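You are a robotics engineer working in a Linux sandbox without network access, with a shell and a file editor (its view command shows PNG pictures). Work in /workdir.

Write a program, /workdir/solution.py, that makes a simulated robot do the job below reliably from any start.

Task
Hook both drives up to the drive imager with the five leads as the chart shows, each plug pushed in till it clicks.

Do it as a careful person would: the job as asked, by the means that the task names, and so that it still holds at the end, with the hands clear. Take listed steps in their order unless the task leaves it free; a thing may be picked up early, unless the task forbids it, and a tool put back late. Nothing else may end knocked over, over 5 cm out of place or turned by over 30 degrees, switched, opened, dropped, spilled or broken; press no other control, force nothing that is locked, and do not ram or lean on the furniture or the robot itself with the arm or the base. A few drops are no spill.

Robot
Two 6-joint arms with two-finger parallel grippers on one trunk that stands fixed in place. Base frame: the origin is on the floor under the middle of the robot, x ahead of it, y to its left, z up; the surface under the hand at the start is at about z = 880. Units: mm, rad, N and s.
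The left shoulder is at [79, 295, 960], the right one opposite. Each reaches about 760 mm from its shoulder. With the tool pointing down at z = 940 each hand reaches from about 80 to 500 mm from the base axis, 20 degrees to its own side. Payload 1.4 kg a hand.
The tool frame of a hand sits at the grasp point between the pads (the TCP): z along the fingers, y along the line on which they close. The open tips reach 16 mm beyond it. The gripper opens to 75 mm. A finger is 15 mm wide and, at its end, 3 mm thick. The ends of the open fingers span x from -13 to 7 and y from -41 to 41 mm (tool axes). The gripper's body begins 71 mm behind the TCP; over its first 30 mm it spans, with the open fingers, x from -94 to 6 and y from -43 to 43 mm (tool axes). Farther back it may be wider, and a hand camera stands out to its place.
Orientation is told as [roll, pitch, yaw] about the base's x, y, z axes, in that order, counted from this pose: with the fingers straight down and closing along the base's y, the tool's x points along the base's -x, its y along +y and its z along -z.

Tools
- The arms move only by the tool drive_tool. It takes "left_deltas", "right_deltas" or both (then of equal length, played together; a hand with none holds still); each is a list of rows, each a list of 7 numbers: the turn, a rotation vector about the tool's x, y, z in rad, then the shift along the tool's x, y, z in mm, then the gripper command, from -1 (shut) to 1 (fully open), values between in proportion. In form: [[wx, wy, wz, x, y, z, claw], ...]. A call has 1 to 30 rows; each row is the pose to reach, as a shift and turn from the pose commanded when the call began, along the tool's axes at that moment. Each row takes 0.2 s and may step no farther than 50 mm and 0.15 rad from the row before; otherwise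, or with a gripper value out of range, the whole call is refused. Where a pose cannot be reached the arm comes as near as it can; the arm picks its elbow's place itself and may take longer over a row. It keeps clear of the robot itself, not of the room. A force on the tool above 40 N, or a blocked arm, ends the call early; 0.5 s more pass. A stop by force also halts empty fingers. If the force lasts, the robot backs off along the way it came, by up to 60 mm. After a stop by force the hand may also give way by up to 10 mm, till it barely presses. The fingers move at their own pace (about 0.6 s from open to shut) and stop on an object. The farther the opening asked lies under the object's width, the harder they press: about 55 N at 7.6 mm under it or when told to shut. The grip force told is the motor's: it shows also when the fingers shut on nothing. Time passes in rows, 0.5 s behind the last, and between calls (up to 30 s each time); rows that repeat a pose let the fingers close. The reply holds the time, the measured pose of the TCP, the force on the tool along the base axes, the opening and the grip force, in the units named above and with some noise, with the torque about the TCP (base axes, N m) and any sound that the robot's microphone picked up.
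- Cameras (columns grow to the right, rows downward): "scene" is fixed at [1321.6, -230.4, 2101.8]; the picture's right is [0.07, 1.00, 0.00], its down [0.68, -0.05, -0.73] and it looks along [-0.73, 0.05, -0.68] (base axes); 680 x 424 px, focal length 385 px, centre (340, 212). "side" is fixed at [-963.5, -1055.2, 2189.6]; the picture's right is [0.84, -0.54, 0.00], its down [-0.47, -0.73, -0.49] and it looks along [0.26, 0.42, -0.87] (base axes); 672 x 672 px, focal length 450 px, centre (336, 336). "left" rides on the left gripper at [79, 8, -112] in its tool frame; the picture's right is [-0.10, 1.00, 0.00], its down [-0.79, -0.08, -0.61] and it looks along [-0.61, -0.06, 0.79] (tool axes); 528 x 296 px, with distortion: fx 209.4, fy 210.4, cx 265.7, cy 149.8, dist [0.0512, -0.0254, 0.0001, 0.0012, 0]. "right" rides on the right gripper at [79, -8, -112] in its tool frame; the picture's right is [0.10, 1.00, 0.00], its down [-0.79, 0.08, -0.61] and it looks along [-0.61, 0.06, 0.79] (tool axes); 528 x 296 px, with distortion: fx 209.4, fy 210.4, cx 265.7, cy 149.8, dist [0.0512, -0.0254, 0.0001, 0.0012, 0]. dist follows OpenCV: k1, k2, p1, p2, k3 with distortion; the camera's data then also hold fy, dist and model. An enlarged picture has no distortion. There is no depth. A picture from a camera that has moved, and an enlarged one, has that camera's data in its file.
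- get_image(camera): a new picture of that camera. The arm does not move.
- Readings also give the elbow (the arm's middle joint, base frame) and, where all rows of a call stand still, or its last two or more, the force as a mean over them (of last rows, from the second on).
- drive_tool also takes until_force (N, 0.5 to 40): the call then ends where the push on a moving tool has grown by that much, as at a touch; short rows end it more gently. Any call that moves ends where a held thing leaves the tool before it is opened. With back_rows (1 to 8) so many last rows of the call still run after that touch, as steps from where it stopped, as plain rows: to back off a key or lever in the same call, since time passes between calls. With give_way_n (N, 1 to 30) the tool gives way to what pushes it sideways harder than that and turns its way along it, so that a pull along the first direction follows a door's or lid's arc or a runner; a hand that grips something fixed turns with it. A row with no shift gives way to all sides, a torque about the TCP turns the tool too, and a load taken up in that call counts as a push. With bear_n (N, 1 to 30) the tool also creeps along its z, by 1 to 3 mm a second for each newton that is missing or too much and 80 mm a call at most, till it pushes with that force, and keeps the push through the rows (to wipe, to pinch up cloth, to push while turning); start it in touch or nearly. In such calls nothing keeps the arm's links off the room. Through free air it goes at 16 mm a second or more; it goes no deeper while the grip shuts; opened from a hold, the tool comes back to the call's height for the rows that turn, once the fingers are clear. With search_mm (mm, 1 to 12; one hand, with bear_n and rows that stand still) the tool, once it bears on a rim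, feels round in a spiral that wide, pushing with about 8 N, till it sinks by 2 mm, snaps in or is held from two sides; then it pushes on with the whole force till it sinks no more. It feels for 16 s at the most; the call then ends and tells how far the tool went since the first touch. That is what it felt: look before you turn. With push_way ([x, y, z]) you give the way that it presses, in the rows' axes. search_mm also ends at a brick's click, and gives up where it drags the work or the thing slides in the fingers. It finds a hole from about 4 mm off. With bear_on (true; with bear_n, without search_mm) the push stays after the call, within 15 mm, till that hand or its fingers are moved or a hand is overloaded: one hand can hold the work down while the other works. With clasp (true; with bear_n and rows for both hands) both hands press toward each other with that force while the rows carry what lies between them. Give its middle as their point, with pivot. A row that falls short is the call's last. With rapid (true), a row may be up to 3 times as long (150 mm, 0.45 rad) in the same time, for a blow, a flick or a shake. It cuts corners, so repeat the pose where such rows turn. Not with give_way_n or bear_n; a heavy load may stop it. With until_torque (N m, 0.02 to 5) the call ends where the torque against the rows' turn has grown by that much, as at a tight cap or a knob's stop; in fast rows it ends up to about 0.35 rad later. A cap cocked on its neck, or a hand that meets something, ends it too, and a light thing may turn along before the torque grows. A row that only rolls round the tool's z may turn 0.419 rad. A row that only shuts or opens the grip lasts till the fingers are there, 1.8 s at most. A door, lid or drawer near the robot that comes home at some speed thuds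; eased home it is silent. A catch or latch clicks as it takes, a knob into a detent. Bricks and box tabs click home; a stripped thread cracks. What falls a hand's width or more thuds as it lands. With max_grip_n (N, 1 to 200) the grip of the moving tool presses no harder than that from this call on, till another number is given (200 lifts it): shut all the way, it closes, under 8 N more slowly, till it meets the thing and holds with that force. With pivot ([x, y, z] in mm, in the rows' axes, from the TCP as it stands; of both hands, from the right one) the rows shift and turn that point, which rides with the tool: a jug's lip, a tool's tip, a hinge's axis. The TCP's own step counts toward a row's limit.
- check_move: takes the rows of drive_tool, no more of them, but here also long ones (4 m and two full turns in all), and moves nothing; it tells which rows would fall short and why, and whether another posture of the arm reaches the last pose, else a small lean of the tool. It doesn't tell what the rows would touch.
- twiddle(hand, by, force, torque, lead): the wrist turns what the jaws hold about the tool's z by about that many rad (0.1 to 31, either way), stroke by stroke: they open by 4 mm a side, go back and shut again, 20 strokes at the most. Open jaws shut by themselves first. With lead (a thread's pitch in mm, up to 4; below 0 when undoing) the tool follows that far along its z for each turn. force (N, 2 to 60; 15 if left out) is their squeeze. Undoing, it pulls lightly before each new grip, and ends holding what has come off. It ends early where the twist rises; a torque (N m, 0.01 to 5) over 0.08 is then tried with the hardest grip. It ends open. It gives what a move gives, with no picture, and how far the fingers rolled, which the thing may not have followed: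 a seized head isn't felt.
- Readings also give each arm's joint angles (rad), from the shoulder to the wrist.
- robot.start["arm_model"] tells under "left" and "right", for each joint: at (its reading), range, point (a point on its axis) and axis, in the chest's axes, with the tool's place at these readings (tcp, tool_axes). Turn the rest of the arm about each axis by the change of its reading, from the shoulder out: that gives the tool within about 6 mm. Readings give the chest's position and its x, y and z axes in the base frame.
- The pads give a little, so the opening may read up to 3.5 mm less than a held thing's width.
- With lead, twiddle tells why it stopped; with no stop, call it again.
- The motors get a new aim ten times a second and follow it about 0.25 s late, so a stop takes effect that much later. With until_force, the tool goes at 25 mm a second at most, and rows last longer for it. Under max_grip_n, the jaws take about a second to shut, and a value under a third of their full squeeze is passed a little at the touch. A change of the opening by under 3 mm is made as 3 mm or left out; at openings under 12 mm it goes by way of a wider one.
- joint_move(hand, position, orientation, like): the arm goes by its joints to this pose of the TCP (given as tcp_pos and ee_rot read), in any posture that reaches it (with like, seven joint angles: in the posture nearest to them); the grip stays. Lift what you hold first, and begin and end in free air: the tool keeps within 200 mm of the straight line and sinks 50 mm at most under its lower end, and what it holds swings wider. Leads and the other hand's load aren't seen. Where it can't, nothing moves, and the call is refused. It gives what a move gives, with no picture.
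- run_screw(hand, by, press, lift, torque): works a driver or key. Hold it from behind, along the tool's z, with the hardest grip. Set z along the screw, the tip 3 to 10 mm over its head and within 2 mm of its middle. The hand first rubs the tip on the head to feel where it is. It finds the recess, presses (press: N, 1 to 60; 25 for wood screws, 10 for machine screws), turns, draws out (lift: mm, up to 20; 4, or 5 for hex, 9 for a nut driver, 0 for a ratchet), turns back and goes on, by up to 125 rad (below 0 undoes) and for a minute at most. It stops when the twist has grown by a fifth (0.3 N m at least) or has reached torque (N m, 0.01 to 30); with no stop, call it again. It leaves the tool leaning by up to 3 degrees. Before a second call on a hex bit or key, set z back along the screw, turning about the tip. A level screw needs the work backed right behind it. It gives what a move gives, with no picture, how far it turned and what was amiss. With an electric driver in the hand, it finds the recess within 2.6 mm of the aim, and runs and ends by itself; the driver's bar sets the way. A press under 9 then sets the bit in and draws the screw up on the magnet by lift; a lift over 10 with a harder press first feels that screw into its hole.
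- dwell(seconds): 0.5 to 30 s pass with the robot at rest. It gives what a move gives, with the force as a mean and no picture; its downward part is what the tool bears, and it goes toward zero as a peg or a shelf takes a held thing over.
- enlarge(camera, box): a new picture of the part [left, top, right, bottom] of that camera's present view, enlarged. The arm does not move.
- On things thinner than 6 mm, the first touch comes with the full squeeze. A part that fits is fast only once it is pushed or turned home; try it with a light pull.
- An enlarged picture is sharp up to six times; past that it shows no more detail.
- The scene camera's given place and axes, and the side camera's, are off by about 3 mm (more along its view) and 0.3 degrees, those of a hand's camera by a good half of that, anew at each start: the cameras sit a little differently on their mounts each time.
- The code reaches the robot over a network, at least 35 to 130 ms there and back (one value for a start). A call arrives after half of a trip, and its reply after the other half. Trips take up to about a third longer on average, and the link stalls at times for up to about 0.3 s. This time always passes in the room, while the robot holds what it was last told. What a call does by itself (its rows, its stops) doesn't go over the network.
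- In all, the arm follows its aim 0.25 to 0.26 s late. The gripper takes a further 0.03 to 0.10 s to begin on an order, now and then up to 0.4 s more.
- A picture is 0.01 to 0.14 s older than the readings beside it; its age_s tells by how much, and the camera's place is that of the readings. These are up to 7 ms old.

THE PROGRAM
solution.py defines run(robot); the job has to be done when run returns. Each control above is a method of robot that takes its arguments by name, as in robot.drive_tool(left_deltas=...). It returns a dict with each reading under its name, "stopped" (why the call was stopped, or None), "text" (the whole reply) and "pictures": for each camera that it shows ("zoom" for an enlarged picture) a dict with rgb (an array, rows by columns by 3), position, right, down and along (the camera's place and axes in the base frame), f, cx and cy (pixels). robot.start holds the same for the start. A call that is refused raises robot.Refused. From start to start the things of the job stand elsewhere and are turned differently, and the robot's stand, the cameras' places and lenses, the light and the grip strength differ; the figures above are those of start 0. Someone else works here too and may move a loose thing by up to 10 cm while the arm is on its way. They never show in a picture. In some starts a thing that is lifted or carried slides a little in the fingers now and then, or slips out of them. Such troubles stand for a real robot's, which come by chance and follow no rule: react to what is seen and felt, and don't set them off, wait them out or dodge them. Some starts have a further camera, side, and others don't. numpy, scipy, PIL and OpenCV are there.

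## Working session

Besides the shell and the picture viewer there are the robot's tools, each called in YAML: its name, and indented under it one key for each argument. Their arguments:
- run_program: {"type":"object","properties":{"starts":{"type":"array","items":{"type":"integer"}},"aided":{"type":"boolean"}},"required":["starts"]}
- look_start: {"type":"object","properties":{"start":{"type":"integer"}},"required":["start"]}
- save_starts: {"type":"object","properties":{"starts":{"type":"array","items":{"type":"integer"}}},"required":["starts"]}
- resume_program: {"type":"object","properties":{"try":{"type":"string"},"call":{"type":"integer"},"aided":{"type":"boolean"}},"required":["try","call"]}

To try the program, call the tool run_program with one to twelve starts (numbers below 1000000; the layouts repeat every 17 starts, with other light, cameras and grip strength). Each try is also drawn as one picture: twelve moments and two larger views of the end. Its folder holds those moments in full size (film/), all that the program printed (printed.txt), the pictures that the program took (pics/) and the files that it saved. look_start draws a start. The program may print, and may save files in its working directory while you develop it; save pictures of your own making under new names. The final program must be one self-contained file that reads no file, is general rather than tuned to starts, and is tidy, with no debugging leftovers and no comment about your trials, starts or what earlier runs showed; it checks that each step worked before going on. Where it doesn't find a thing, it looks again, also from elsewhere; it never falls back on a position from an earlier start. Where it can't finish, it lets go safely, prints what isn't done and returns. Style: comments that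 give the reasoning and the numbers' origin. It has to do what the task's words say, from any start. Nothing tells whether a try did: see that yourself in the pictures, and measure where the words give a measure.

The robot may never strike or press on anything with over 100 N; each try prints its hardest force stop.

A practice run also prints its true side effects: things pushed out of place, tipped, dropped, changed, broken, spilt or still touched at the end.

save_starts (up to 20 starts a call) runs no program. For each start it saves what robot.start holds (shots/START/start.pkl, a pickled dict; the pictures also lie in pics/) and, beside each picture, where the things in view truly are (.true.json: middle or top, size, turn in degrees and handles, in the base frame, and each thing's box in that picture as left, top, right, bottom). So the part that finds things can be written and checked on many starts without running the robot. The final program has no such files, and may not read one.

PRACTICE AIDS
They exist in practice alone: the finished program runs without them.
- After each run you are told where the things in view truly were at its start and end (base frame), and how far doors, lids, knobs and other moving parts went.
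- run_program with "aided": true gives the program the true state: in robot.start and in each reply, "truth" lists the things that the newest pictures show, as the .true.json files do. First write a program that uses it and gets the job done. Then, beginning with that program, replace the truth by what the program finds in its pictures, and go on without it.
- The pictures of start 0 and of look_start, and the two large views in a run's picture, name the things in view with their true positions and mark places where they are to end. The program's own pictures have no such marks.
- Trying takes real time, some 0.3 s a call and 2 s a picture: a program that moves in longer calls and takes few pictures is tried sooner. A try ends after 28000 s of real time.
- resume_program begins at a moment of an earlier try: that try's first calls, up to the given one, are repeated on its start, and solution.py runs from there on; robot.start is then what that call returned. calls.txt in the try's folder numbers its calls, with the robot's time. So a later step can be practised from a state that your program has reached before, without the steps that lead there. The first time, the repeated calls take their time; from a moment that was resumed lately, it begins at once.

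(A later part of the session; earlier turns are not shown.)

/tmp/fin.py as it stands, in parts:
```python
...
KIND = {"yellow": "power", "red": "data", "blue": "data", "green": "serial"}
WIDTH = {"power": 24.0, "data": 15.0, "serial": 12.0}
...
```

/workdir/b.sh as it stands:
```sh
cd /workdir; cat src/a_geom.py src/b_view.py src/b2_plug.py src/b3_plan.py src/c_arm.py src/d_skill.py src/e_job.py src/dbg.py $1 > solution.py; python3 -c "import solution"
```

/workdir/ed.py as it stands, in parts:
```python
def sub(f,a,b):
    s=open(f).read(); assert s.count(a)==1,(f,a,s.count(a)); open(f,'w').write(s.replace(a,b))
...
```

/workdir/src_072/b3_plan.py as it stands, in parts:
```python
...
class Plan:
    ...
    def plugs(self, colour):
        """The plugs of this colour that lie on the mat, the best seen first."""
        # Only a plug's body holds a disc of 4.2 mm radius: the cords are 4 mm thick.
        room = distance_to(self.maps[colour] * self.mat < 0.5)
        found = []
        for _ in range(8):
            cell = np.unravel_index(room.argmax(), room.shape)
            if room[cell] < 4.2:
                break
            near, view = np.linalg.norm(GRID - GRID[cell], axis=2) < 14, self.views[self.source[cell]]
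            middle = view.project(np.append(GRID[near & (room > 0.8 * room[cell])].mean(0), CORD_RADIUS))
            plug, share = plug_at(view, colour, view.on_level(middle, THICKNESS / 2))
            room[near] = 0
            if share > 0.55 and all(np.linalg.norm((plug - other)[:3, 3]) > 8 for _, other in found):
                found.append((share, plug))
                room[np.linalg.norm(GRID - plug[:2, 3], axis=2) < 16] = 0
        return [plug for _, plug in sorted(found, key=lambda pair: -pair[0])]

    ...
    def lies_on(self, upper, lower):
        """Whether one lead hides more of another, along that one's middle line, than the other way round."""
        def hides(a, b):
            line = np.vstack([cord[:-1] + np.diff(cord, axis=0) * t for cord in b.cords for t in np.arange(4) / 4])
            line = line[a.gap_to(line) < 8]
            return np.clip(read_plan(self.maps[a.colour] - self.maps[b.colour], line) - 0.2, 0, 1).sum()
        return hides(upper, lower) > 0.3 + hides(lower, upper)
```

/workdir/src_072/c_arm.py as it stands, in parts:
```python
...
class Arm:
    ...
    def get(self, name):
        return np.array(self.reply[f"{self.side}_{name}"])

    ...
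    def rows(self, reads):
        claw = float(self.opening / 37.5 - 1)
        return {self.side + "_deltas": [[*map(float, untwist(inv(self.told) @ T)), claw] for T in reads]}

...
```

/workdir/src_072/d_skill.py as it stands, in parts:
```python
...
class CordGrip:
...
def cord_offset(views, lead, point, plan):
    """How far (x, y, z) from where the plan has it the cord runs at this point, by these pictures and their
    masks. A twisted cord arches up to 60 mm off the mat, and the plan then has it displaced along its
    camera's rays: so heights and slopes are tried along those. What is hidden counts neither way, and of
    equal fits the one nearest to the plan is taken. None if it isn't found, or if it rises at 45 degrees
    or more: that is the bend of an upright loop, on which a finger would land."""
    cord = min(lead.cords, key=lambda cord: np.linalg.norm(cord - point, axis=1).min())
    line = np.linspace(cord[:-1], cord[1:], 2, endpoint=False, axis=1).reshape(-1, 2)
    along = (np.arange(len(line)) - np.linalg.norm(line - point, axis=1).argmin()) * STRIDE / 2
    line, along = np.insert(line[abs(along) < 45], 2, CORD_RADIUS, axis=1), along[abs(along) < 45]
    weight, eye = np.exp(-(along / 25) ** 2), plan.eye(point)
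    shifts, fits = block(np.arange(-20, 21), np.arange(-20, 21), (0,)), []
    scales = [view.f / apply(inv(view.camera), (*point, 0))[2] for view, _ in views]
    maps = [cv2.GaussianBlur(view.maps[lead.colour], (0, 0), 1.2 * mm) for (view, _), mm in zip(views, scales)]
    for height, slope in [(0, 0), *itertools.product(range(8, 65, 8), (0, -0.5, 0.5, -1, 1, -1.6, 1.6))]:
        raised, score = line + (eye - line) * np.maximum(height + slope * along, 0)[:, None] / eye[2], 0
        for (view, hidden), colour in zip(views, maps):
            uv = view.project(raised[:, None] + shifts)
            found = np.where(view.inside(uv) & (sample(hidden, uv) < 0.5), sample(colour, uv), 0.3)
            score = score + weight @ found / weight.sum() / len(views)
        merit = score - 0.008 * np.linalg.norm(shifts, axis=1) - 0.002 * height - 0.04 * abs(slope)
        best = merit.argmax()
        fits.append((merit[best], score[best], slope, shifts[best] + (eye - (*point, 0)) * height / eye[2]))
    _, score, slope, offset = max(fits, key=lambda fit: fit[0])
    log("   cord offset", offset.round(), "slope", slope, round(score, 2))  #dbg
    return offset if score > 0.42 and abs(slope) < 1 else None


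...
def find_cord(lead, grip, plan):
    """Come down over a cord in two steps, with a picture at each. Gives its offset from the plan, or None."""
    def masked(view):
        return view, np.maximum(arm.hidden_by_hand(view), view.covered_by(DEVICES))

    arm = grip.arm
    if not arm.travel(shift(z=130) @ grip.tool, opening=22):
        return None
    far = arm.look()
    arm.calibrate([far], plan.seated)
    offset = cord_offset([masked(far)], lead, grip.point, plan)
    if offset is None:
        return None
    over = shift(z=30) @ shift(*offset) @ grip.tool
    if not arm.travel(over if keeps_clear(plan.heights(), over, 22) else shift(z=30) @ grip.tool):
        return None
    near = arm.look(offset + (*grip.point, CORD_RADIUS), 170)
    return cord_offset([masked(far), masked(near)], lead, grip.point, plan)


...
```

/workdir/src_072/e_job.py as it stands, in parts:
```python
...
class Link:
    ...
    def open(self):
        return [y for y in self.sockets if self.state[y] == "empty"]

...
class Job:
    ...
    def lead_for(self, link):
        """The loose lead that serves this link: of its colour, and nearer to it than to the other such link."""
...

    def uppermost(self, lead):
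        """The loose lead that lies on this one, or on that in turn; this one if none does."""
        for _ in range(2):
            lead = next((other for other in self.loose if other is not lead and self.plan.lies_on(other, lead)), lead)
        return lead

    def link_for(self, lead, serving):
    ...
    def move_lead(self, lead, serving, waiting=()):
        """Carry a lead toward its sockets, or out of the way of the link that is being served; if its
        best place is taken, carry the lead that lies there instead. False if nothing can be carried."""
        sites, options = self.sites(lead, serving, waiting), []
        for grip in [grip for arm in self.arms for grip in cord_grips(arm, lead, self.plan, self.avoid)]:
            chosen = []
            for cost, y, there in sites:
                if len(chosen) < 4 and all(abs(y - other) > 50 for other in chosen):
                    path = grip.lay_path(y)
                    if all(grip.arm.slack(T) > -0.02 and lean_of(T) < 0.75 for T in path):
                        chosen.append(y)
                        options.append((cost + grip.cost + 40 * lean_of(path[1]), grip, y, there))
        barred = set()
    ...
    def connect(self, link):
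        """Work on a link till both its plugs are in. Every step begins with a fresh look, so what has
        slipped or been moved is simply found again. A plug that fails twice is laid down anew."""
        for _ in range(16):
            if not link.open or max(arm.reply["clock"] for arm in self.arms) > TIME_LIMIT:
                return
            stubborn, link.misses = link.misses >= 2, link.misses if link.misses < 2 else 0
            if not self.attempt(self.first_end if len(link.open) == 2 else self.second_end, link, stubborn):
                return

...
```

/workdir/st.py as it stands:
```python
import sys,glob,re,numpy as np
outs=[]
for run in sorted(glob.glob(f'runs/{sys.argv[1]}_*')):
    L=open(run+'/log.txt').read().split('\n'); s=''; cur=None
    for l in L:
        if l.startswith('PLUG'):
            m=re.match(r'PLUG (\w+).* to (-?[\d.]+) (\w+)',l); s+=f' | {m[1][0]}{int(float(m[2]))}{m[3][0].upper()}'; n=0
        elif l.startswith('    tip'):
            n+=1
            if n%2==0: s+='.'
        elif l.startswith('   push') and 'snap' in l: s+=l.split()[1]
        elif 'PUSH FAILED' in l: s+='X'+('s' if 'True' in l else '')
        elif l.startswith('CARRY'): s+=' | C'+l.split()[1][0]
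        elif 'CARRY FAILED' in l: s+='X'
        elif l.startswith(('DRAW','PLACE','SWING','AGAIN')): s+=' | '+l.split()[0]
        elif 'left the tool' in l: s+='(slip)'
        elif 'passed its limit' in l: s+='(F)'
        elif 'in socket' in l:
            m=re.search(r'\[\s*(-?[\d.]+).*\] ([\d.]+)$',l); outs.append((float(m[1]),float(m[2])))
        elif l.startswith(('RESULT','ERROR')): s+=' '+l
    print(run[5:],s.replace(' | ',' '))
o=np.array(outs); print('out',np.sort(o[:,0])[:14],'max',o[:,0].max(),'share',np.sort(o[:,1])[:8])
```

```bash
cd /workdir; cat > /tmp/e2.py <<'E'
from ed import *
f='src/d_skill.py'
sub(f,'''    equal fits the one nearest to the plan is taken. None if it isn't found, or if it rises at 45 degrees
    or more: that is the bend of an upright loop, on which a finger would land."""''',
'''    equal fits the one nearest to the plan is taken. Also tells whether it was found, rising by under 45
    degrees: what is steeper is the bend of an upright loop, on which a finger would land."""''')
sub(f,'''    return offset if score > 0.42 and abs(slope) < 1 else None
''','''    return offset, score > 0.42 and abs(slope) < 1
''')
sub(f,'''    offset = cord_offset([masked(far)], lead, grip.point, plan)
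    if offset is None:
        return None
    over =''','''    # From afar the cord may be faint or partly out of the picture, so that look only guides the hand.
    offset, _ = cord_offset([masked(far)], lead, grip.point, plan)
    over =''')
sub(f,'''    return cord_offset([masked(far), masked(near)], lead, grip.point, plan)
''','''    offset, found = cord_offset([masked(far), masked(near)], lead, grip.point, plan)
    return offset if found else None
''')
f='src/b3_plan.py'
sub(f,'''            if share > 0.55 and all(np.linalg.norm((plug - other)[:3, 3]) > 8 for _, other in found):
''','''            gaps = [np.linalg.norm((plug - other)[:3, 3]) for _, other in found]
            if share > 0.55 and min(gaps, default=np.inf) > 0.75 * WIDTH[KIND[colour]]:     # else it is one seen twice
''')
f='src/e_job.py'
sub(f,'''    def uppermost(self, lead):
        """The loose lead that lies on this one, or on that in turn; this one if none does."""
        for _ in range(2):
            lead = next((other for other in self.loose if other is not lead and self.plan.lies_on(other, lead)), lead)
        return lead
''','''    def anchored(self, lead):
        """Whether this lead has a plug in a socket: carrying it would pull that out by the cord."""
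        return any(lead is self.lead_for(link) for link in self.links if len(link.open) == 1)

    def uppermost(self, lead):
        """The loose lead that lies on this one, or on that in turn; this one if none does."""
        free = [other for other in self.loose if not self.anchored(other)]
        for _ in range(2):
            lead = next((other for other in free if other is not lead and self.plan.lies_on(other, lead)), lead)
        return lead
''')
sub(f,'''        sites, options = self.sites(lead, serving, waiting), []
''','''        if self.anchored(lead):
            return False
        sites, options = self.sites(lead, serving, waiting), []
''')
sub(f,"        for _ in range(16):\n","        for _ in range(20):\n")
E
PYTHONPATH=. python3 /tmp/e2.py; python3 final.py /tmp/fin.py; sh b.sh; grep -n "cord_offset" src/*.py *.py | cut -c1-120 | head -20
```

```text
undefined set()
unused []
unused attrs []
1974 lines; 0 over 120
src/d_skill.py:103:def cord_offset(views, lead, point, plan):
src/d_skill.py:156:    offset, _ = cord_offset([masked(far)], lead, grip.point, plan)
src/d_skill.py:161:    offset, found = cord_offset([masked(far), masked(near)], lead, grip.point, plan)
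pe2.py:10:    o=S.cord_offset([(v,v.hid) for v in vs],ld,d['point'],P(d['eye'])); o1=S.cord_offset([(vs[0],vs[0].hid)],l
rp2.py:6:out=[]; pinch=S.pinch; co=S.cord_offset; cur={}
rp2.py:11:S.pinch=mypinch; S.cord_offset=myco; S.show=lambda job:None
sol_024.py:985:def cord_offset(arm, colour, tool, point):
sol_024.py:1007:        offset = cord_offset(arm, lead.colour, grip.tool, grip.point)
sol_028.py:1032:def cord_offset(arm, colour, tool, point):
sol_028.py:1054:        offset = cord_offset(arm, lead.colour, grip.tool, grip.point)
sol_030.py:1043:def cord_offset(view, hidden, lead, point):
sol_030.py:1073:    offset = cord_offset(view, np.maximum(arm.hidden_by_hand(view), view.covered_by(DEVICES)), lead, gri
sol_040.py:1056:def cord_offset(view, hidden, lead, point):
sol_040.py:1086:    offset = cord_offset(view, np.maximum(arm.hidden_by_hand(view), view.covered_by(DEVICES)), lead, gri
sol_043.py:1081:def cord_offset(view, hidden, lead, point):
sol_043.py:1111:    offset = cord_offset(view, np.maximum(arm.hidden_by_hand(view), view.covered_by(DEVICES)), lead, gri
sol_keep.py:1043:def cord_offset(view, hidden, lead, point):
sol_keep.py:1073:    offset = cord_offset(view, np.maximum(arm.hidden_by_hand(view), view.covered_by(DEVICES)), lead, gr
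solution.py:1117:def cord_offset(views, lead, point, plan):
solution.py:1170:    offset, _ = cord_offset([masked(far)], lead, grip.point, plan)
```

run_program:
  starts: [338,355,413,430,332,331,339,324,326,347,350,337]

```text
start 338: the program ran to its end; ended at 1162 s after 711 calls; force stops 0; side effects: none; picture: runs/073_start338/film.png
truly, at the start (base frame, mm): red data lead middle [289.0, 91.0, 744.0]; red data plug middle [384.0, 114.0, 746.0], turned -93.0 degrees; red data plug middle [378.0, 58.0, 745.0], turned -92.0 degrees; yellow power lead middle [615.0, 457.0, 743.0]; yellow power plug middle [708.0, 482.0, 745.0], turned -92.0 degrees; yellow power plug middle [707.0, 426.0, 745.0], turned -92.0 degrees; green serial lead middle [355.0, 107.0, 743.0]; green serial plug middle [440.0, 151.0, 745.0], turned -79.0 degrees; green serial plug middle [451.0, 96.0, 745.0], turned -79.0 degrees; yellow power lead middle [438.0, -264.0, 743.0]; yellow power plug middle [527.0, -226.0, 745.0], turned -83.0 degrees; yellow power plug middle [533.0, -281.0, 745.0], turned -83.0 degrees; blue data lead middle [391.0, 277.0, 743.0]; blue data plug middle [477.0, 321.0, 745.0], turned -79.0 degrees; blue data plug middle [487.0, 266.0, 745.0], turned -79.0 degrees
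truly, at the end (base frame, mm): red data lead middle [432.0, 241.0, 760.0]; red data plug middle [516.0, 324.0, 776.0], turned -89.0 degrees; red data plug middle [516.0, 158.0, 776.0], turned -91.0 degrees; yellow power lead middle [431.0, 284.0, 760.0]; yellow power plug middle [516.0, 364.0, 776.0], turned -90.0 degrees; yellow power plug middle [516.0, 205.0, 775.0], turned -90.0 degrees; green serial lead middle [434.0, 205.0, 758.0]; green serial plug middle [516.0, 292.0, 775.0], turned -90.0 degrees; green serial plug middle [516.0, 118.0, 776.0], turned -91.0 degrees; yellow power lead middle [430.0, 0.0, 758.0]; yellow power plug middle [516.0, 70.0, 776.0], turned -90.0 degrees; yellow power plug middle [516.0, -70.0, 776.0], turned -91.0 degrees; blue data lead middle [430.0, -43.0, 761.0]; blue data plug middle [516.0, 23.0, 776.0], turned -90.0 degrees; blue data plug middle [516.0, -114.0, 776.0], turned -90.0 degrees
All ten plugs are home.

start 355: the program ran to its end; ended at 756 s after 532 calls; force stops 0; side effects: none; picture: runs/073_start355/film.png
truly, at the start (base frame, mm): red data lead middle [289.0, 91.0, 744.0]; red data plug middle [384.0, 114.0, 746.0], turned -93.0 degrees; red data plug middle [378.0, 58.0, 745.0], turned -92.0 degrees; yellow power lead middle [615.0, 457.0, 743.0]; yellow power plug middle [708.0, 482.0, 745.0], turned -92.0 degrees; yellow power plug middle [707.0, 426.0, 745.0], turned -92.0 degrees; green serial lead middle [355.0, 107.0, 743.0]; green serial plug middle [440.0, 151.0, 745.0], turned -79.0 degrees; green serial plug middle [451.0, 96.0, 745.0], turned -79.0 degrees; yellow power lead middle [438.0, -264.0, 743.0]; yellow power plug middle [527.0, -226.0, 745.0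], turned -83.0 degrees; yellow power plug middle [533.0, -281.0, 745.0], turned -83.0 degrees; blue data lead middle [391.0, 277.0, 743.0]; blue data plug middle [477.0, 321.0, 745.0], turned -79.0 degrees; blue data plug middle [487.0, 266.0, 745.0], turned -79.0 degrees; laser printer cord middle [634.0, -516.0, 937.0]
truly, at the end (base frame, mm): red data lead middle [432.0, 243.0, 760.0]; red data plug middle [516.0, 325.0, 776.0], turned -90.0 degrees; red data plug middle [516.0, 158.0, 776.0], turned -91.0 degrees; yellow power lead middle [430.0, 284.0, 761.0]; yellow power plug middle [516.0, 364.0, 776.0], turned -90.0 degrees; yellow power plug middle [516.0, 205.0, 775.0], turned -90.0 degrees; green serial lead middle [434.0, 205.0, 758.0]; green serial plug middle [516.0, 292.0, 776.0], turned -90.0 degrees; green serial plug middle [516.0, 118.0, 776.0], turned -91.0 degrees; yellow power lead middle [429.0, 0.0, 759.0]; yellow power plug middle [516.0, 70.0, 776.0], turned -90.0 degrees; yellow power plug middle [516.0, -70.0, 776.0], turned -90.0 degrees; blue data lead middle [428.0, -44.0, 761.0]; blue data plug middle [516.0, 23.0, 776.0], turned -90.0 degrees; blue data plug middle [516.0, -114.0, 776.0], turned -90.0 degrees
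All ten plugs are home.

start 413: the program ran to its end; ended at 779 s after 529 calls; force stops 0; side effects: none; picture: runs/073_start413/film.png
truly, at the start (base frame, mm): red data lead middle [304.0, -79.0, 743.0]; red data plug middle [400.0, -95.0, 745.0], turned -115.0 degrees; red data plug middle [375.0, -141.0, 745.0], turned -115.0 degrees; yellow power lead middle [401.0, 318.0, 743.0]; yellow power plug middle [475.0, 380.0, 745.0], turned -67.0 degrees; yellow power plug middle [497.0, 329.0, 745.0], turned -67.0 degrees; green serial lead middle [312.0, -8.0, 768.0]; green serial plug middle [392.0, 18.0, 746.0], turned -42.0 degrees; green serial plug middle [404.0, -30.0, 749.0], turned -15.0 degrees; yellow power lead middle [630.0, -330.0, 743.0]; yellow power plug middle [674.0, -238.0, 745.0], turned -70.0 degrees; yellow power plug middle [693.0, -291.0, 745.0], turned -70.0 degrees; blue data lead middle [336.0, 96.0, 743.0]; blue data plug middle [432.0, 105.0, 745.0], turned -101.0 degrees; blue data plug middle [421.0, 50.0, 745.0], turned -101.0 degrees
truly, at the end (base frame, mm): red data lead middle [383.0, 92.0, 759.0]; red data plug middle [466.0, 175.0, 776.0], turned -90.0 degrees; red data plug middle [466.0, 8.0, 776.0], turned -91.0 degrees; yellow power lead middle [382.0, 134.0, 759.0]; yellow power plug middle [466.0, 214.0, 776.0], turned -90.0 degrees; yellow power plug middle [466.0, 55.0, 776.0], turned -91.0 degrees; green serial lead middle [384.0, 55.0, 759.0]; green serial plug middle [466.0, 142.0, 776.0], turned -90.0 degrees; green serial plug middle [466.0, -32.0, 776.0], turned -90.0 degrees; yellow power lead middle [388.0, -173.0, 759.0]; yellow power plug middle [466.0, -80.0, 776.0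], turned -90.0 degrees; yellow power plug middle [466.0, -220.0, 776.0], turned -90.0 degrees; blue data lead middle [379.0, -194.0, 758.0]; blue data plug middle [466.0, -127.0, 776.0], turned -89.0 degrees; blue data plug middle [466.0, -264.0, 776.0], turned -91.0 degrees; plug-in power module middle [320.0, 523.0, 763.0], turned -90.0 degrees
All ten plugs are home.

start 430: the program ran to its end; ended at 1044 s after 651 calls; force stops 0; side effects: none; picture: runs/073_start430/film.png
truly, at the start (base frame, mm): red data lead middle [304.0, -79.0, 743.0]; red data plug middle [400.0, -95.0, 745.0], turned -115.0 degrees; red data plug middle [375.0, -141.0, 745.0], turned -115.0 degrees; yellow power lead middle [401.0, 318.0, 743.0]; yellow power plug middle [475.0, 380.0, 745.0], turned -67.0 degrees; yellow power plug middle [497.0, 329.0, 745.0], turned -67.0 degrees; green serial lead middle [312.0, -8.0, 768.0]; green serial plug middle [392.0, 18.0, 746.0], turned -42.0 degrees; green serial plug middle [404.0, -30.0, 749.0], turned -15.0 degrees; yellow power lead middle [630.0, -330.0, 743.0]; yellow power plug middle [674.0, -238.0, 745.0], turned -70.0 degrees; yellow power plug middle [693.0, -291.0, 745.0], turned -70.0 degrees; blue data lead middle [336.0, 96.0, 743.0]; blue data plug middle [432.0, 105.0, 745.0], turned -101.0 degrees; blue data plug middle [421.0, 50.0, 745.0], turned -101.0 degrees; plug-in power module middle [320.0, 523.0, 763.0], turned -90.0 degrees
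truly, at the end (base frame, mm): red data lead middle [382.0, 91.0, 759.0]; red data plug middle [466.0, 175.0, 776.0], turned -89.0 degrees; red data plug middle [466.0, 8.0, 776.0], turned -91.0 degrees; yellow power lead middle [381.0, 134.0, 759.0]; yellow power plug middle [466.0, 214.0, 776.0], turned -90.0 degrees; yellow power plug middle [466.0, 55.0, 776.0], turned -91.0 degrees; green serial lead middle [384.0, 57.0, 761.0]; green serial plug middle [466.0, -32.0, 776.0], turned 90.0 degrees; green serial plug middle [466.0, 142.0, 776.0], turned 90.0 degrees; yellow power lead middle [388.0, -173.0, 759.0]; yellow power plug middle [466.0, -80.0, 776.0], turned -90.0 degrees; yellow power plug middle [465.0, -220.0, 776.0], turned -92.0 degrees; blue data lead middle [379.0, -195.0, 759.0]; blue data plug middle [466.0, -127.0, 776.0], turned -90.0 degrees; blue data plug middle [466.0, -264.0, 777.0], turned -91.0 degrees; plug-in power module middle [320.0, 523.0, 763.0], turned -90.0 degrees
All ten plugs are home.

start 332: the program ran to its end; ended at 821 s after 534 calls; force stops 0; side effects: none; picture: runs/073_start332/film.png
truly, at the start (base frame, mm): red data lead middle [260.0, -65.0, 743.0]; red data plug middle [355.0, -46.0, 745.0], turned -96.0 degrees; red data plug middle [350.0, -101.0, 745.0], turned -95.0 degrees; yellow power lead middle [386.0, 374.0, 743.0]; yellow power plug middle [470.0, 421.0, 745.0], turned -78.0 degrees; yellow power plug middle [482.0, 367.0, 745.0], turned -78.0 degrees; green serial lead middle [341.0, 2.0, 743.0]; green serial plug middle [430.0, 31.0, 745.0], turned -84.0 degrees; green serial plug middle [436.0, -24.0, 745.0], turned -84.0 degrees; yellow power lead middle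 [409.0, -343.0, 743.0]; yellow power plug middle [501.0, -313.0, 745.0], turned -89.0 degrees; yellow power plug middle [502.0, -369.0, 745.0], turned -89.0 degrees; blue data lead middle [322.0, 135.0, 743.0]; blue data plug middle [418.0, 139.0, 745.0], turned -104.0 degrees; blue data plug middle [405.0, 85.0, 745.0], turned -104.0 degrees
truly, at the end (base frame, mm): red data lead middle [382.0, 142.0, 762.0]; red data plug middle [466.0, 58.0, 776.0], turned 90.0 degrees; red data plug middle [466.0, 225.0, 776.0], turned 90.0 degrees; yellow power lead middle [382.0, 184.0, 759.0]; yellow power plug middle [466.0, 264.0, 776.0], turned -90.0 degrees; yellow power plug middle [466.0, 105.0, 776.0], turned -91.0 degrees; green serial lead middle [384.0, 108.0, 760.0]; green serial plug middle [466.0, 192.0, 776.0], turned -90.0 degrees; green serial plug middle [466.0, 18.0, 776.0], turned -90.0 degrees; yellow power lead middle [379.0, -101.0, 758.0]; yellow power plug middle [466.0, -30.0, 776.0], turned -90.0 degrees; yellow power plug middle [466.0, -170.0, 775.0], turned -90.0 degrees; blue data lead middle [378.0, -145.0, 761.0]; blue data plug middle [466.0, -77.0, 776.0], turned -90.0 degrees; blue data plug middle [466.0, -214.0, 776.0], turned -90.0 degrees; plug-in power module middle [320.0, 573.0, 763.0], turned -90.0 degrees
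All ten plugs are home.

start 331: the program ran to its end; ended at 696 s after 498 calls; force stops 1, the hardest at 40 N; side effects: none; picture: runs/073_start331/film.png
truly, at the start (base frame, mm): red data lead middle [285.0, -96.0, 743.0]; red data plug middle [380.0, -84.0, 745.0], turned -100.0 degrees; red data plug middle [371.0, -139.0, 745.0], turned -100.0 degrees; yellow power lead middle [393.0, 377.0, 743.0]; yellow power plug middle [465.0, 442.0, 745.0], turned -65.0 degrees; yellow power plug middle [489.0, 391.0, 745.0], turned -65.0 degrees; green serial lead middle [309.0, 32.0, 743.0]; green serial plug middle [403.0, 49.0, 745.0], turned -96.0 degrees; green serial plug middle [397.0, -6.0, 745.0], turned -96.0 degrees; yellow power lead middle [495.0, -385.0, 743.0]; yellow power plug middle [565.0, -318.0, 745.0], turned -63.0 degrees; yellow power plug middle [590.0, -367.0, 745.0], turned -63.0 degrees; blue data lead middle [297.0, 144.0, 743.0]; blue data plug middle [392.0, 158.0, 745.0], turned -99.0 degrees; blue data plug middle [384.0, 103.0, 745.0], turned -99.0 degrees; plug-in power module middle [320.0, 573.0, 763.0], turned -90.0 degrees
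truly, at the end (base frame, mm): red data lead middle [383.0, 141.0, 759.0]; red data plug middle [466.0, 225.0, 776.0], turned -89.0 degrees; red data plug middle [466.0, 58.0, 776.0], turned -90.0 degrees; yellow power lead middle [382.0, 184.0, 759.0]; yellow power plug middle [466.0, 264.0, 776.0], turned -91.0 degrees; yellow power plug middle [466.0, 105.0, 776.0], turned -90.0 degrees; green serial lead middle [384.0, 104.0, 757.0]; green serial plug middle [466.0, 192.0, 775.0], turned -90.0 degrees; green serial plug middle [466.0, 18.0, 776.0], turned -90.0 degrees; yellow power lead middle [379.0, -100.0, 759.0]; yellow power plug middle [466.0, -30.0, 776.0], turned -89.0 degrees; yellow power plug middle [466.0, -170.0, 776.0], turned -90.0 degrees; blue data lead middle [378.0, -145.0, 760.0]; blue data plug middle [466.0, -77.0, 776.0], turned -90.0 degrees; blue data plug middle [466.0, -214.0, 776.0], turned -90.0 degrees; plug-in power module middle [320.0, 573.0, 763.0], turned -90.0 degrees
All ten plugs are home.

start 339: the program ran to its end; ended at 808 s after 548 calls; force stops 0; side effects: none; picture: runs/073_start339/film.png
truly, at the start (base frame, mm): red data lead middle [252.0, -16.0, 743.0]; red data plug middle [346.0, 6.0, 745.0], turned -94.0 degrees; red data plug middle [343.0, -50.0, 745.0], turned -94.0 degrees; yellow power lead middle [352.0, 465.0, 743.0]; yellow power plug middle [449.0, 471.0, 745.0], turned -104.0 degrees; yellow power plug middle [436.0, 416.0, 745.0], turned -104.0 degrees; green serial lead middle [339.0, 67.0, 743.0]; green serial plug middle [435.0, 93.0, 745.0], turned -95.0 degrees; green serial plug middle [431.0, 38.0, 745.0], turned -95.0 degrees; yellow power lead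 middle [392.0, -338.0, 743.0]; yellow power plug middle [457.0, -267.0, 745.0], turned -59.0 degrees; yellow power plug middle [486.0, -315.0, 745.0], turned -59.0 degrees; blue data lead middle [236.0, 94.0, 742.0]; blue data plug middle [327.0, 122.0, 745.0], turned -90.0 degrees; blue data plug middle [329.0, 66.0, 746.0], turned -91.0 degrees
truly, at the end (base frame, mm): red data lead middle [382.0, 189.0, 761.0]; red data plug middle [466.0, 275.0, 776.0], turned -89.0 degrees; red data plug middle [466.0, 108.0, 776.0], turned -91.0 degrees; yellow power lead middle [380.0, 234.0, 762.0]; yellow power plug middle [466.0, 314.0, 775.0], turned -90.0 degrees; yellow power plug middle [466.0, 155.0, 775.0], turned -90.0 degrees; green serial lead middle [382.0, 152.0, 760.0]; green serial plug middle [466.0, 242.0, 776.0], turned -90.0 degrees; green serial plug middle [465.0, 68.0, 776.0], turned -90.0 degrees; yellow power lead middle [379.0, -52.0, 757.0]; yellow power plug middle [466.0, 20.0, 776.0], turned -90.0 degrees; yellow power plug middle [466.0, -120.0, 775.0], turned -90.0 degrees; blue data lead middle [377.0, -95.0, 767.0]; blue data plug middle [466.0, -164.0, 776.0], turned 90.0 degrees; blue data plug middle [465.0, -27.0, 775.0], turned 91.0 degrees; laser printer cord middle [584.0, -566.0, 937.0]
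All ten plugs are home.

start 324: the program ran to its end; ended at 1042 s after 685 calls; force stops 0; side effects: none; picture: runs/073_start324/film.png
truly, at the start (base frame, mm): red data lead middle [283.0, -25.0, 743.0]; red data plug middle [379.0, -31.0, 745.0], turned -110.0 degrees; red data plug middle [359.0, -84.0, 745.0], turned -110.0 degrees; yellow power lead middle [358.0, 404.0, 743.0]; yellow power plug middle [449.0, 370.0, 745.0], turned -127.0 degrees; yellow power plug middle [415.0, 325.0, 745.0], turned -127.0 degrees; green serial lead middle [287.0, 68.0, 743.0]; green serial plug middle [379.0, 98.0, 745.0], turned -88.0 degrees; green serial plug middle [380.0, 42.0, 745.0], turned -88.0 degrees; yellow power lead middle [463.0, -304.0, 743.0]; yellow power plug middle [556.0, -278.0, 745.0], turned -91.0 degrees; yellow power plug middle [555.0, -334.0, 745.0], turned -91.0 degrees; blue data lead middle [286.0, 173.0, 743.0]; blue data plug middle [379.0, 197.0, 745.0], turned -92.0 degrees; blue data plug middle [377.0, 141.0, 745.0], turned -92.0 degrees
truly, at the end (base frame, mm): red data lead middle [420.0, 171.0, 810.0]; red data plug middle [466.0, 108.0, 775.0], turned 90.0 degrees; red data plug middle [466.0, 275.0, 776.0], turned 91.0 degrees; yellow power lead middle [382.0, 231.0, 760.0]; yellow power plug middle [466.0, 314.0, 776.0], turned -90.0 degrees; yellow power plug middle [464.0, 155.0, 777.0], turned -90.0 degrees; green serial lead middle [383.0, 155.0, 757.0]; green serial plug middle [466.0, 242.0, 776.0], turned -89.0 degrees; green serial plug middle [465.0, 69.0, 776.0], turned -92.0 degrees; yellow power lead middle [379.0, -51.0, 758.0]; yellow power plug middle [466.0, 20.0, 776.0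], turned -90.0 degrees; yellow power plug middle [466.0, -120.0, 776.0], turned -90.0 degrees; blue data lead middle [378.0, -95.0, 761.0]; blue data plug middle [466.0, -27.0, 776.0], turned -89.0 degrees; blue data plug middle [466.0, -164.0, 776.0], turned -90.0 degrees
All ten plugs are home.

start 326: the program ran to its end; ended at 886 s after 603 calls; force stops 0; side effects: none; picture: runs/073_start326/film.png
truly, at the start (base frame, mm): red data lead middle [364.0, -42.0, 743.0]; red data plug middle [460.0, -49.0, 745.0], turned -111.0 degrees; red data plug middle [439.0, -101.0, 745.0], turned -111.0 degrees; yellow power lead middle [639.0, 427.0, 743.0]; yellow power plug middle [735.0, 420.0, 745.0], turned -110.0 degrees; yellow power plug middle [716.0, 368.0, 745.0], turned -110.0 degrees; green serial lead middle [358.0, 73.0, 744.0]; green serial plug middle [455.0, 75.0, 746.0], turned -106.0 degrees; green serial plug middle [438.0, 21.0, 745.0], turned -105.0 degrees; yellow power lead middle [677.0, -359.0, 742.0]; yellow power plug middle [736.0, -283.0, 745.0], turned -55.0 degrees; yellow power plug middle [768.0, -329.0, 745.0], turned -55.0 degrees; blue data lead middle [388.0, 104.0, 743.0]; blue data plug middle [447.0, 178.0, 745.0], turned -60.0 degrees; blue data plug middle [484.0, 132.0, 745.0], turned -57.0 degrees; laser printer cord middle [634.0, -566.0, 937.0]
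truly, at the end (base frame, mm): red data lead middle [433.0, 191.0, 758.0]; red data plug middle [516.0, 275.0, 776.0], turned -90.0 degrees; red data plug middle [516.0, 109.0, 776.0], turned -92.0 degrees; yellow power lead middle [430.0, 234.0, 762.0]; yellow power plug middle [516.0, 314.0, 776.0], turned -90.0 degrees; yellow power plug middle [516.0, 155.0, 776.0], turned -90.0 degrees; green serial lead middle [434.0, 155.0, 757.0]; green serial plug middle [516.0, 242.0, 776.0], turned -90.0 degrees; green serial plug middle [516.0, 68.0, 776.0], turned -91.0 degrees; yellow power lead middle [430.0, -53.0, 763.0]; yellow power plug middle [516.0, 20.0, 776.0], turned -89.0 degrees; yellow power plug middle [516.0, -120.0, 776.0], turned -90.0 degrees; blue data lead middle [427.0, -94.0, 766.0]; blue data plug middle [516.0, -27.0, 776.0], turned -89.0 degrees; blue data plug middle [516.0, -164.0, 776.0], turned -90.0 degrees
All ten plugs are home.

start 347: the program ran to its end; ended at 693 s after 462 calls; force stops 1, the hardest at 40 N; side effects: none; picture: runs/073_start347/film.png
truly, at the start (base frame, mm): red data lead middle [341.0, -49.0, 743.0]; red data plug middle [436.0, -64.0, 745.0], turned -116.0 degrees; red data plug middle [411.0, -115.0, 745.0], turned -116.0 degrees; yellow power lead middle [478.0, 474.0, 743.0]; yellow power plug middle [570.0, 445.0, 745.0], turned -124.0 degrees; yellow power plug middle [539.0, 399.0, 745.0], turned -124.0 degrees; green serial lead middle [316.0, 59.0, 743.0]; green serial plug middle [411.0, 41.0, 745.0], turned -118.0 degrees; green serial plug middle [385.0, -9.0, 745.0], turned -118.0 degrees; yellow power lead middle [598.0, -301.0, 743.0]; yellow power plug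 middle [694.0, -275.0, 745.0], turned -99.0 degrees; yellow power plug middle [685.0, -330.0, 745.0], turned -99.0 degrees; blue data lead middle [341.0, 158.0, 743.0]; blue data plug middle [437.0, 146.0, 745.0], turned -114.0 degrees; blue data plug middle [414.0, 94.0, 745.0], turned -114.0 degrees
truly, at the end (base frame, mm): red data lead middle [382.0, 142.0, 762.0]; red data plug middle [466.0, 225.0, 776.0], turned -90.0 degrees; red data plug middle [466.0, 58.0, 776.0], turned -91.0 degrees; yellow power lead middle [380.0, 184.0, 765.0]; yellow power plug middle [466.0, 264.0, 776.0], turned -90.0 degrees; yellow power plug middle [466.0, 105.0, 776.0], turned -90.0 degrees; green serial lead middle [383.0, 105.0, 760.0]; green serial plug middle [466.0, 192.0, 776.0], turned -90.0 degrees; green serial plug middle [466.0, 18.0, 776.0], turned -91.0 degrees; yellow power lead middle [379.0, -93.0, 761.0]; yellow power plug middle [466.0, -170.0, 776.0], turned 90.0 degrees; yellow power plug middle [466.0, -30.0, 776.0], turned 90.0 degrees; blue data lead middle [378.0, -145.0, 761.0]; blue data plug middle [466.0, -77.0, 776.0], turned -89.0 degrees; blue data plug middle [466.0, -214.0, 776.0], turned -91.0 degrees; plug-in power module middle [320.0, 573.0, 763.0], turned -90.0 degrees
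All ten plugs are home.

start 350: the program ran to its end; ended at 774 s after 545 calls; force stops 3, the hardest at 40 N; side effects: none; picture: runs/073_start350/film.png
truly, at the start (base frame, mm): red data lead middle [313.0, -162.0, 743.0]; red data plug middle [401.0, -122.0, 745.0], turned -82.0 degrees; red data plug middle [409.0, -177.0, 745.0], turned -82.0 degrees; yellow power lead middle [457.0, 339.0, 743.0]; yellow power plug middle [552.0, 354.0, 745.0], turned -98.0 degrees; yellow power plug middle [545.0, 299.0, 745.0], turned -98.0 degrees; green serial lead middle [344.0, -50.0, 743.0]; green serial plug middle [433.0, -14.0, 745.0], turned -84.0 degrees; green serial plug middle [438.0, -69.0, 745.0], turned -84.0 degrees; yellow power lead middle [650.0, -325.0, 743.0]; yellow power plug middle [747.0, -295.0, 745.0], turned -118.0 degrees; yellow power plug middle [721.0, -345.0, 745.0], turned -118.0 degrees; blue data lead middle [381.0, 152.0, 743.0]; blue data plug middle [478.0, 147.0, 745.0], turned -110.0 degrees; blue data plug middle [459.0, 94.0, 745.0], turned -110.0 degrees; plug-in power module middle [370.0, 523.0, 763.0], turned -90.0 degrees
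truly, at the end (base frame, mm): red data lead middle [432.0, 90.0, 760.0]; red data plug middle [516.0, 174.0, 776.0], turned -88.0 degrees; red data plug middle [516.0, 8.0, 776.0], turned -91.0 degrees; yellow power lead middle [432.0, 134.0, 759.0]; yellow power plug middle [516.0, 214.0, 776.0], turned -90.0 degrees; yellow power plug middle [516.0, 55.0, 776.0], turned -90.0 degrees; green serial lead middle [434.0, 54.0, 759.0]; green serial plug middle [516.0, 142.0, 776.0], turned -90.0 degrees; green serial plug middle [516.0, -32.0, 776.0], turned -90.0 degrees; yellow power lead middle [439.0, -126.0, 761.0]; yellow power plug middle [516.0, -220.0, 775.0], turned 90.0 degrees; yellow power plug middle [516.0, -80.0, 775.0], turned 90.0 degrees; blue data lead middle [428.0, -196.0, 760.0]; blue data plug middle [516.0, -127.0, 775.0], turned -89.0 degrees; blue data plug middle [516.0, -264.0, 776.0], turned -90.0 degrees; plug-in power module middle [370.0, 523.0, 763.0], turned -90.0 degrees
All ten plugs are home.

start 337: the program ran to its end; ended at 679 s after 481 calls; force stops 0; side effects: none; picture: runs/073_start337/film.png
truly, at the start (base frame, mm): red data lead middle [303.0, -152.0, 743.0]; red data plug middle [394.0, -120.0, 745.0], turned -87.0 degrees; red data plug middle [396.0, -176.0, 745.0], turned -87.0 degrees; yellow power lead middle [534.0, 341.0, 743.0]; yellow power plug middle [621.0, 383.0, 745.0], turned -81.0 degrees; yellow power plug middle [630.0, 328.0, 745.0], turned -81.0 degrees; green serial lead middle [347.0, -21.0, 743.0]; green serial plug middle [440.0, 3.0, 745.0], turned -92.0 degrees; green serial plug middle [438.0, -53.0, 745.0], turned -92.0 degrees; yellow power lead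 middle [484.0, -412.0, 743.0]; yellow power plug middle [577.0, -387.0, 745.0], turned -92.0 degrees; yellow power plug middle [575.0, -443.0, 745.0], turned -92.0 degrees; blue data lead middle [348.0, 123.0, 743.0]; blue data plug middle [439.0, 153.0, 745.0], turned -88.0 degrees; blue data plug middle [441.0, 97.0, 745.0], turned -88.0 degrees; plug-in power module middle [320.0, 523.0, 763.0], turned -90.0 degrees
truly, at the end (base frame, mm): red data lead middle [382.0, 91.0, 761.0]; red data plug middle [466.0, 175.0, 776.0], turned -89.0 degrees; yellow power lead middle [380.0, 134.0, 762.0]; yellow power plug middle [466.0, 214.0, 776.0], turned -90.0 degrees; yellow power plug middle [466.0, 55.0, 776.0], turned -90.0 degrees; green serial lead middle [383.0, 54.0, 759.0]; green serial plug middle [465.0, 142.0, 776.0], turned -90.0 degrees; green serial plug middle [466.0, -32.0, 776.0], turned -90.0 degrees; yellow power lead middle [380.0, -151.0, 758.0]; yellow power plug middle [466.0, -80.0, 776.0], turned -90.0 degrees; yellow power plug middle [466.0, -220.0, 776.0], turned -90.0 degrees; blue data lead middle [379.0, -194.0, 759.0]; blue data plug middle [466.0, -127.0, 776.0], turned -90.0 degrees; blue data plug middle [466.0, -264.0, 776.0], turned -90.0 degrees; plug-in power module middle [320.0, 523.0, 763.0], turned -90.0 degrees; slim graphics card middle [465.0, 520.0, 783.0], turned -90.0 degrees
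All ten plugs are home.
```

```bash
cd /workdir; cp -r src src_073; python3 st.py 073; f=runs/073_start324/log.txt; n=$(grep -n "PLUG yellow.* to 90" $f | head -1 | cut -d: -f1); sed -n "${n},$((n+60))p" $f | grep -v -e "cal fit" -e RESYNC -e " short" -e " down " | tr -s ' ' | sed -E 's/cmd-read.* w /w /; s/blue[^|]*\|//' | cut -c1-150 | head -24; grep -e "in socket" -e AGAIN $f | tr -s ' '; grep "in socket red" runs/073_start337/log.txt
```

```text
073_start324  Cb g177L.18 g3L.26 Cy Cy Cy CrX CrX Cr r43L.26 DRAW r210L.26 Cy y249L.26 DRAW DRAW DRAW y90L...44 Cy y-45R.26 y-185R.26 b-92R..26 b-229R.18 RESULT []
073_start326  Cg Cb g3L..32 g177L.32 Cr r43L.26 r210L.26 Cy y90L.32 y249L...32 Cy Cy Cy y-45R..32 y-185R.26 b-92R.18 b-229R.18 RESULT []
073_start331  Cb g177L.32 g3L(F)(F) g3L..26 CrX Cr r43L.18 r210L.18 Cy y90L.26 y249L.32 Cy y-45R..26 y-185R.32 b-92R.18 b-229R.18 RESULT []
073_start332  Cr Cy Cb Cr Cy Cr g177L.26 g3L..26 r43L..26 r210L.18 y90L.38 y249L..26 y-185R..32 y-45R..26 b-92R.26 b-229R.18 RESULT []
073_start337  Cb g3R..26 g177L.32 Cr r43L.26 r210L.18 Cy y90L.26 y249L.32 Cy y-45R.32 y-185R.32 b-92R.18 b-229R.18 AGAIN RESULT []
073_start338  CrX Cr Cb g3L.26 g177L..26 Cr Cr r43L..26 r210L.18 Cy y90L.32 y249L..26 CbX CbX CbX CbX CbX Cb Cy Cb y-45R..26 y-185R.32 b-92R.18 b-229R.18 RESULT []
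073_start339  Cb g177L.26 g3L.26 Cr Cr r43L.18 r210L.18 y90L.26 y249L.26 Cy Cy Cb y-45R.26 y-185R.....32 b-92R.26 b-229R.26 RESULT []
073_start347  Cb Cr g177L.32 g3R.26 r43L.18 r210L.26 Cy y90L.32 y249L.(F)32 Cy y-185R.26 y-45R.26 b-92R..18 b-229R.26 RESULT []
073_start350  Cb g177L..32 g3L.Xs SWING g3L.18 Cr r43L..18 r210L.32 Cy y90L.(F)32 y249L.(F)32 Cy y-185R.(F)32 y-45R.26 b-92R.26 b-229R.18 RESULT []
073_start355  Cr Cb g3L..32 g177L.26 Cr r43L..18 r210L..18 Cy y90L.26 y249L.26 Cy y-45R..26 y-185R.32 b-92R.18 b-229R..18 AGAIN RESULT []
073_start413  Cb Cy CgX CgX Cg Cr g3L..26 g177L.32 r43L.26 r210L.26 y90L.26 y249L.32 Cy y-45R.32 y-185R.26 b-92R.18 b-229R.18 RESULT []
073_start430  Cb CgX Cy CgX Cg CgX Cg Cr g3L.26 g177L.26 r43L..26 r210L.26 y90L.32 y249L.32 Cy y-45R.32 y-185R.32 b-92R...18 b-229R.32 RESULT []
out [-5.2 -3.5 -3.5 -3.4 -3.  -1.9 -1.8 -1.5 -1.5 -1.2 -1.2 -1.2 -1.2 -1.1] max 2.8 share [0.01 0.11 0.12 0.68 0.74 0.75 0.77 0.79]
PLUG yellow [-139.6 182.1 9.3] ypr [-40.8 21. 1.1] to 90 left tilt 0.5
 hover [-140.7 181.8 12.4] ypr [-41.5 20.2 -0.2] 1.0
468 shut left [-142.2 185.9 23.6] [-41.7 -8.5 0.3] w 23.1 60.2 
 in hand [-1.7 0.1 11.6] ypr [ 179.8 -28.1 -179.9] 0.84
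 tip [-13.5 1.8 4.9] ypr [ 0.2 -0.8 0.6] miss [ 1.21 -1.52] aim [0. 0.7] tcp [437.2 153.8 791.5]
 in hand [-2.1 0.1 12.5] ypr [179.6 -28.1 179.7] 0.86
 tip [0.1 3.1 0.4] ypr [0.6 0.5 0.1] miss [3.13 0.15] aim [0. 0.7] tcp [452. 155.6 788.9]
 in hand [-1.9 0.2 12. ] ypr [ 179.4 -27.9 -179.7] 0.77
 tip [-10.9 0.8 4.6] ypr [ 0.4 -0.7 0.8] miss [ 0.26 -0.69] aim [-2.19 0.59] tcp [439.7 152.5 791.6]
 in hand [-1.9 0.3 12. ] ypr [ 178.5 -27.9 -179.1] 0.9
 tip [-0.1 1.9 0.1] ypr [1.1 0. 0.9] miss [ 1.91 -0.27] aim [-2.19 0.59] tcp [452. 153.9 788.4]
 in hand [-1.8 0.1 11.9] ypr [ 179.7 -28. -179.5] 0.76
 tip [-14.9 -3.2 3.2] ypr [-0.8 -0. 0.5] miss [-4.25 -4.17] aim [-3.52 0.78] tcp [435.7 149.2 790.3]
 in hand [-1.9 0.3 12.2] ypr [ 178.8 -28. -179.2] 0.91
 tip [ 0.5 -0.6 -0.1] ypr [1. 0.1 0.6] miss [-0.57 -0.16] aim [-3.52 0.78] tcp [452.3 151.4 788. ]
 push 18 None 2.0 [-6.7 0.5 -1.4]
 push 26 None 5.6 [-5.9 1.8 -2.4]
STOP stopped in row 6 (left hand): the arm was blocked; the commanded pose is now the measured one
 push 32 None 4.4 [-0.2 -0.6 -2.8]
STOP stopped in row 6 (left hand): the arm was blocked; the commanded pose is now the measured one
 push 38 None 5.3 [-1.6 0.1 -0.5]
STOP stopped in row 6 (left hand): the arm was blocked; the commanded pose is now the measured one
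 push 44 snap 5.8 [-4.2 -0.2 -2.7]
 push 18 None 6.6 [-5.6 -1. -3.4]
 in socket blue -229.0 [ 0.2 -0.1 0.1] ypr [-0.5 -0.7 0. ] 0.89
 in socket yellow -185.0 [-0.1 -0.3 0.1] ypr [ 0. -0.5 0.2] 0.92
 in socket blue -92 [-0.1 -0.4 0. ] ypr [ 0.5 -1.4 0.2] 0.84
 in socket yellow -45 [-0.5 -0.3 -0. ] ypr [ 0.6 0.7 -0.5] 0.82
 in socket green 3 [-1.2 0.7 0. ] ypr [-2.2 -0.9 -0.2] 0.83
 in socket green 3 [-1.2 0.7 0. ] ypr [-2.1 -1.1 -0.2] 0.84
 in socket red 43 [-0.1 0.2 0. ] ypr [ 0. -1.1 0.2] 0.85
 in socket yellow 90 [-0.7 -0.1 0.1] ypr [ 0.6 3.2 -0. ] 0.75
 in socket green 177.0 [-0.2 -0.2 0. ] ypr [0.7 1.8 1.7] 0.89
 in socket red 210.0 [ 0.2 -0.4 0.1] ypr [ 1.6 -0.4 0.9] 0.91
 in socket yellow 249.0 [-0.3 0. 0.1] ypr [ 0.5 -1.5 -0.2] 0.83
   in socket red 43 [0.2 0.4 0. ] ypr [-0.4 -0.7  0. ] 0.85
   in socket red 210.0 [ 0.2 -0.3  0.1] ypr [ 0.8 -0.7  0. ] 0.9
```

```bash
cd /workdir; f=runs/073_start324/log.txt; grep -A9 "push 44 snap" $f | tr -s ' ' | cut -c1-140; ls runs/073_start324/film | head -30; python3 - <<'E'
import json
R=[json.loads(l) for l in open('runs/073_start324/rec.jsonl')]
for r in R:
    if 484<=r['n']<=500 and r['call']!='enlarge':
        d=r['r']; rows=r['kw'].get('left_deltas') or [[0]*7]
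        print(r['n'],r['call'][:5],len(rows),'max',max(rows,key=lambda x:-x[3])[3:6].__repr__()[:0],[round(x,1) for x in max(rows,key=lambda x:-x[3])[3:6]],[round(x,1) for x in rows[-1][3:]],d['left_tcp_pos'],d['left_ee_rot'],d['left_wrist_force'],(d.get('stopped') or '')[:50],d.get('heard'))
E
```

```text
 push 44 snap 5.8 [-4.2 -0.2 -2.7]
 push 18 None 6.6 [-5.6 -1. -3.4]
 push 26 None 6.5 [-6.9 1.9 -3.7]
 PUSH OK
RESYNC [-6.01 -2.29 -0.75] False
===== ('imager target power', 'target power')
 cal fit 0.97 [-0.3 -0. -0.15 0.14 0.21 -0.04]
 cal fit 0.97 [-0.05 0. 0.01 -0.07 -0.03 -0.12]
511 seen blue (-78,-240,-1) (-63,-301,-5) [300, 300] | yellow (77,-399,0) [300]
 cal fit 0.87 [ 0.23 0.27 0.34 0.86 -0.05 -2.92]
00_0s.png
01_30s.png
02_86s.png
03_120s.png
04_173s.png
05_233s.png
06_346s.png
07_430s.png
08_608s.png
09_752s.png
10_977s.png
11_1042s.png
484 drive 2 max  [-7.9, -0.1, 4.4] [-7.9, -0.1, 4.4, -1.0] [435.7, 149.2, 790.3] [-0.047, -0.506, 0.045] [-1.8, -0.3, 0.2]  None
487 drive 10 max  [-45.7, -5.3, 7.3] [-45.7, -5.3, 7.3, -1.0] [452.3, 151.4, 788.0] [-0.046, -0.508, 0.063] [-4.4, 1.0, -0.8]  None
490 drive 5 max  [-121.5, -11.4, -15.3] [-1.4, 0.7, -0.3, -1.0] [453.2, 151.9, 788.2] [-0.039, -0.511, 0.049] [-6.7, 0.5, -1.4]  None
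491 drive 7 max  [-186.1, -10.5, -41.2] [0.0, 0.0, 0.0, -1.0] [456.7, 152.8, 788.0] [-0.039, -0.522, 0.05] [-5.9, 1.8, -2.4]  None
492 drive 7 max  [-231.5, -6.8, -69.1] [0.0, 0.0, 0.0, -1.0] [455.6, 153.2, 787.3] [-0.052, -0.518, 0.056] [-0.2, -0.6, -2.8] stopped in row 6 (left hand): the arm was blocked; None
493 drive 9 max  [-292.1, -0.6, -134.3] [-32.6, -8.4, -2.9, -1.0] [456.4, 153.2, 789.6] [-0.06, -0.522, 0.063] [-1.6, 0.1, -0.5] stopped in row 6 (left hand): the arm was blocked; None
494 drive 9 max  [-321.7, 7.6, -173.4] [-30.7, -8.5, -1.1, -1.0] [456.1, 153.8, 793.4] [-0.119, -0.6, 0.098] [-4.2, -0.2, -2.7] stopped in row 6 (left hand): the arm was blocked; snap
495 drive 5 max  [-148.5, -21.5, -11.9] [-28.5, -9.4, 5.0, -1.0] [457.4, 153.7, 792.5] [-0.068, -0.555, 0.065] [-5.6, -1.0, -3.4]  None
496 drive 7 max  [-186.1, -10.5, -41.2] [0.0, 0.0, 0.0, -1.0] [457.5, 152.9, 792.5] [-0.049, -0.537, 0.068] [-6.9, 1.9, -3.7]  None
497 drive 1 max  [27.9, 8.4, -3.9] [27.9, 8.4, -3.9, -1.0] [456.7, 152.4, 792.4] [-0.047, -0.539, 0.075] [1.2, -1.3, -2.7]  None
498 drive 3 max  [-0.0, 0.0, -0.0] [-0.0, 0.0, -0.0, -0.1] [458.7, 155.5, 792.6] [-0.031, -0.552, 0.08] [0.0, -0.8, -1.5]  None
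499 drive 5 max  [-19.7, -2.2, -74.9] [-19.7, -2.2, -74.9, -0.1] [442.1, 155.2, 867.7] [-0.049, -0.583, 0.089] [-0.7, 0.9, -1.2]  None
500 joint 1 max  [0, 0, 0] [0, 0, 0, 0] [442.2, 155.0, 867.2] [-0.049, -0.583, 0.087] [-0.1, 0.1, 0.2]  None
```

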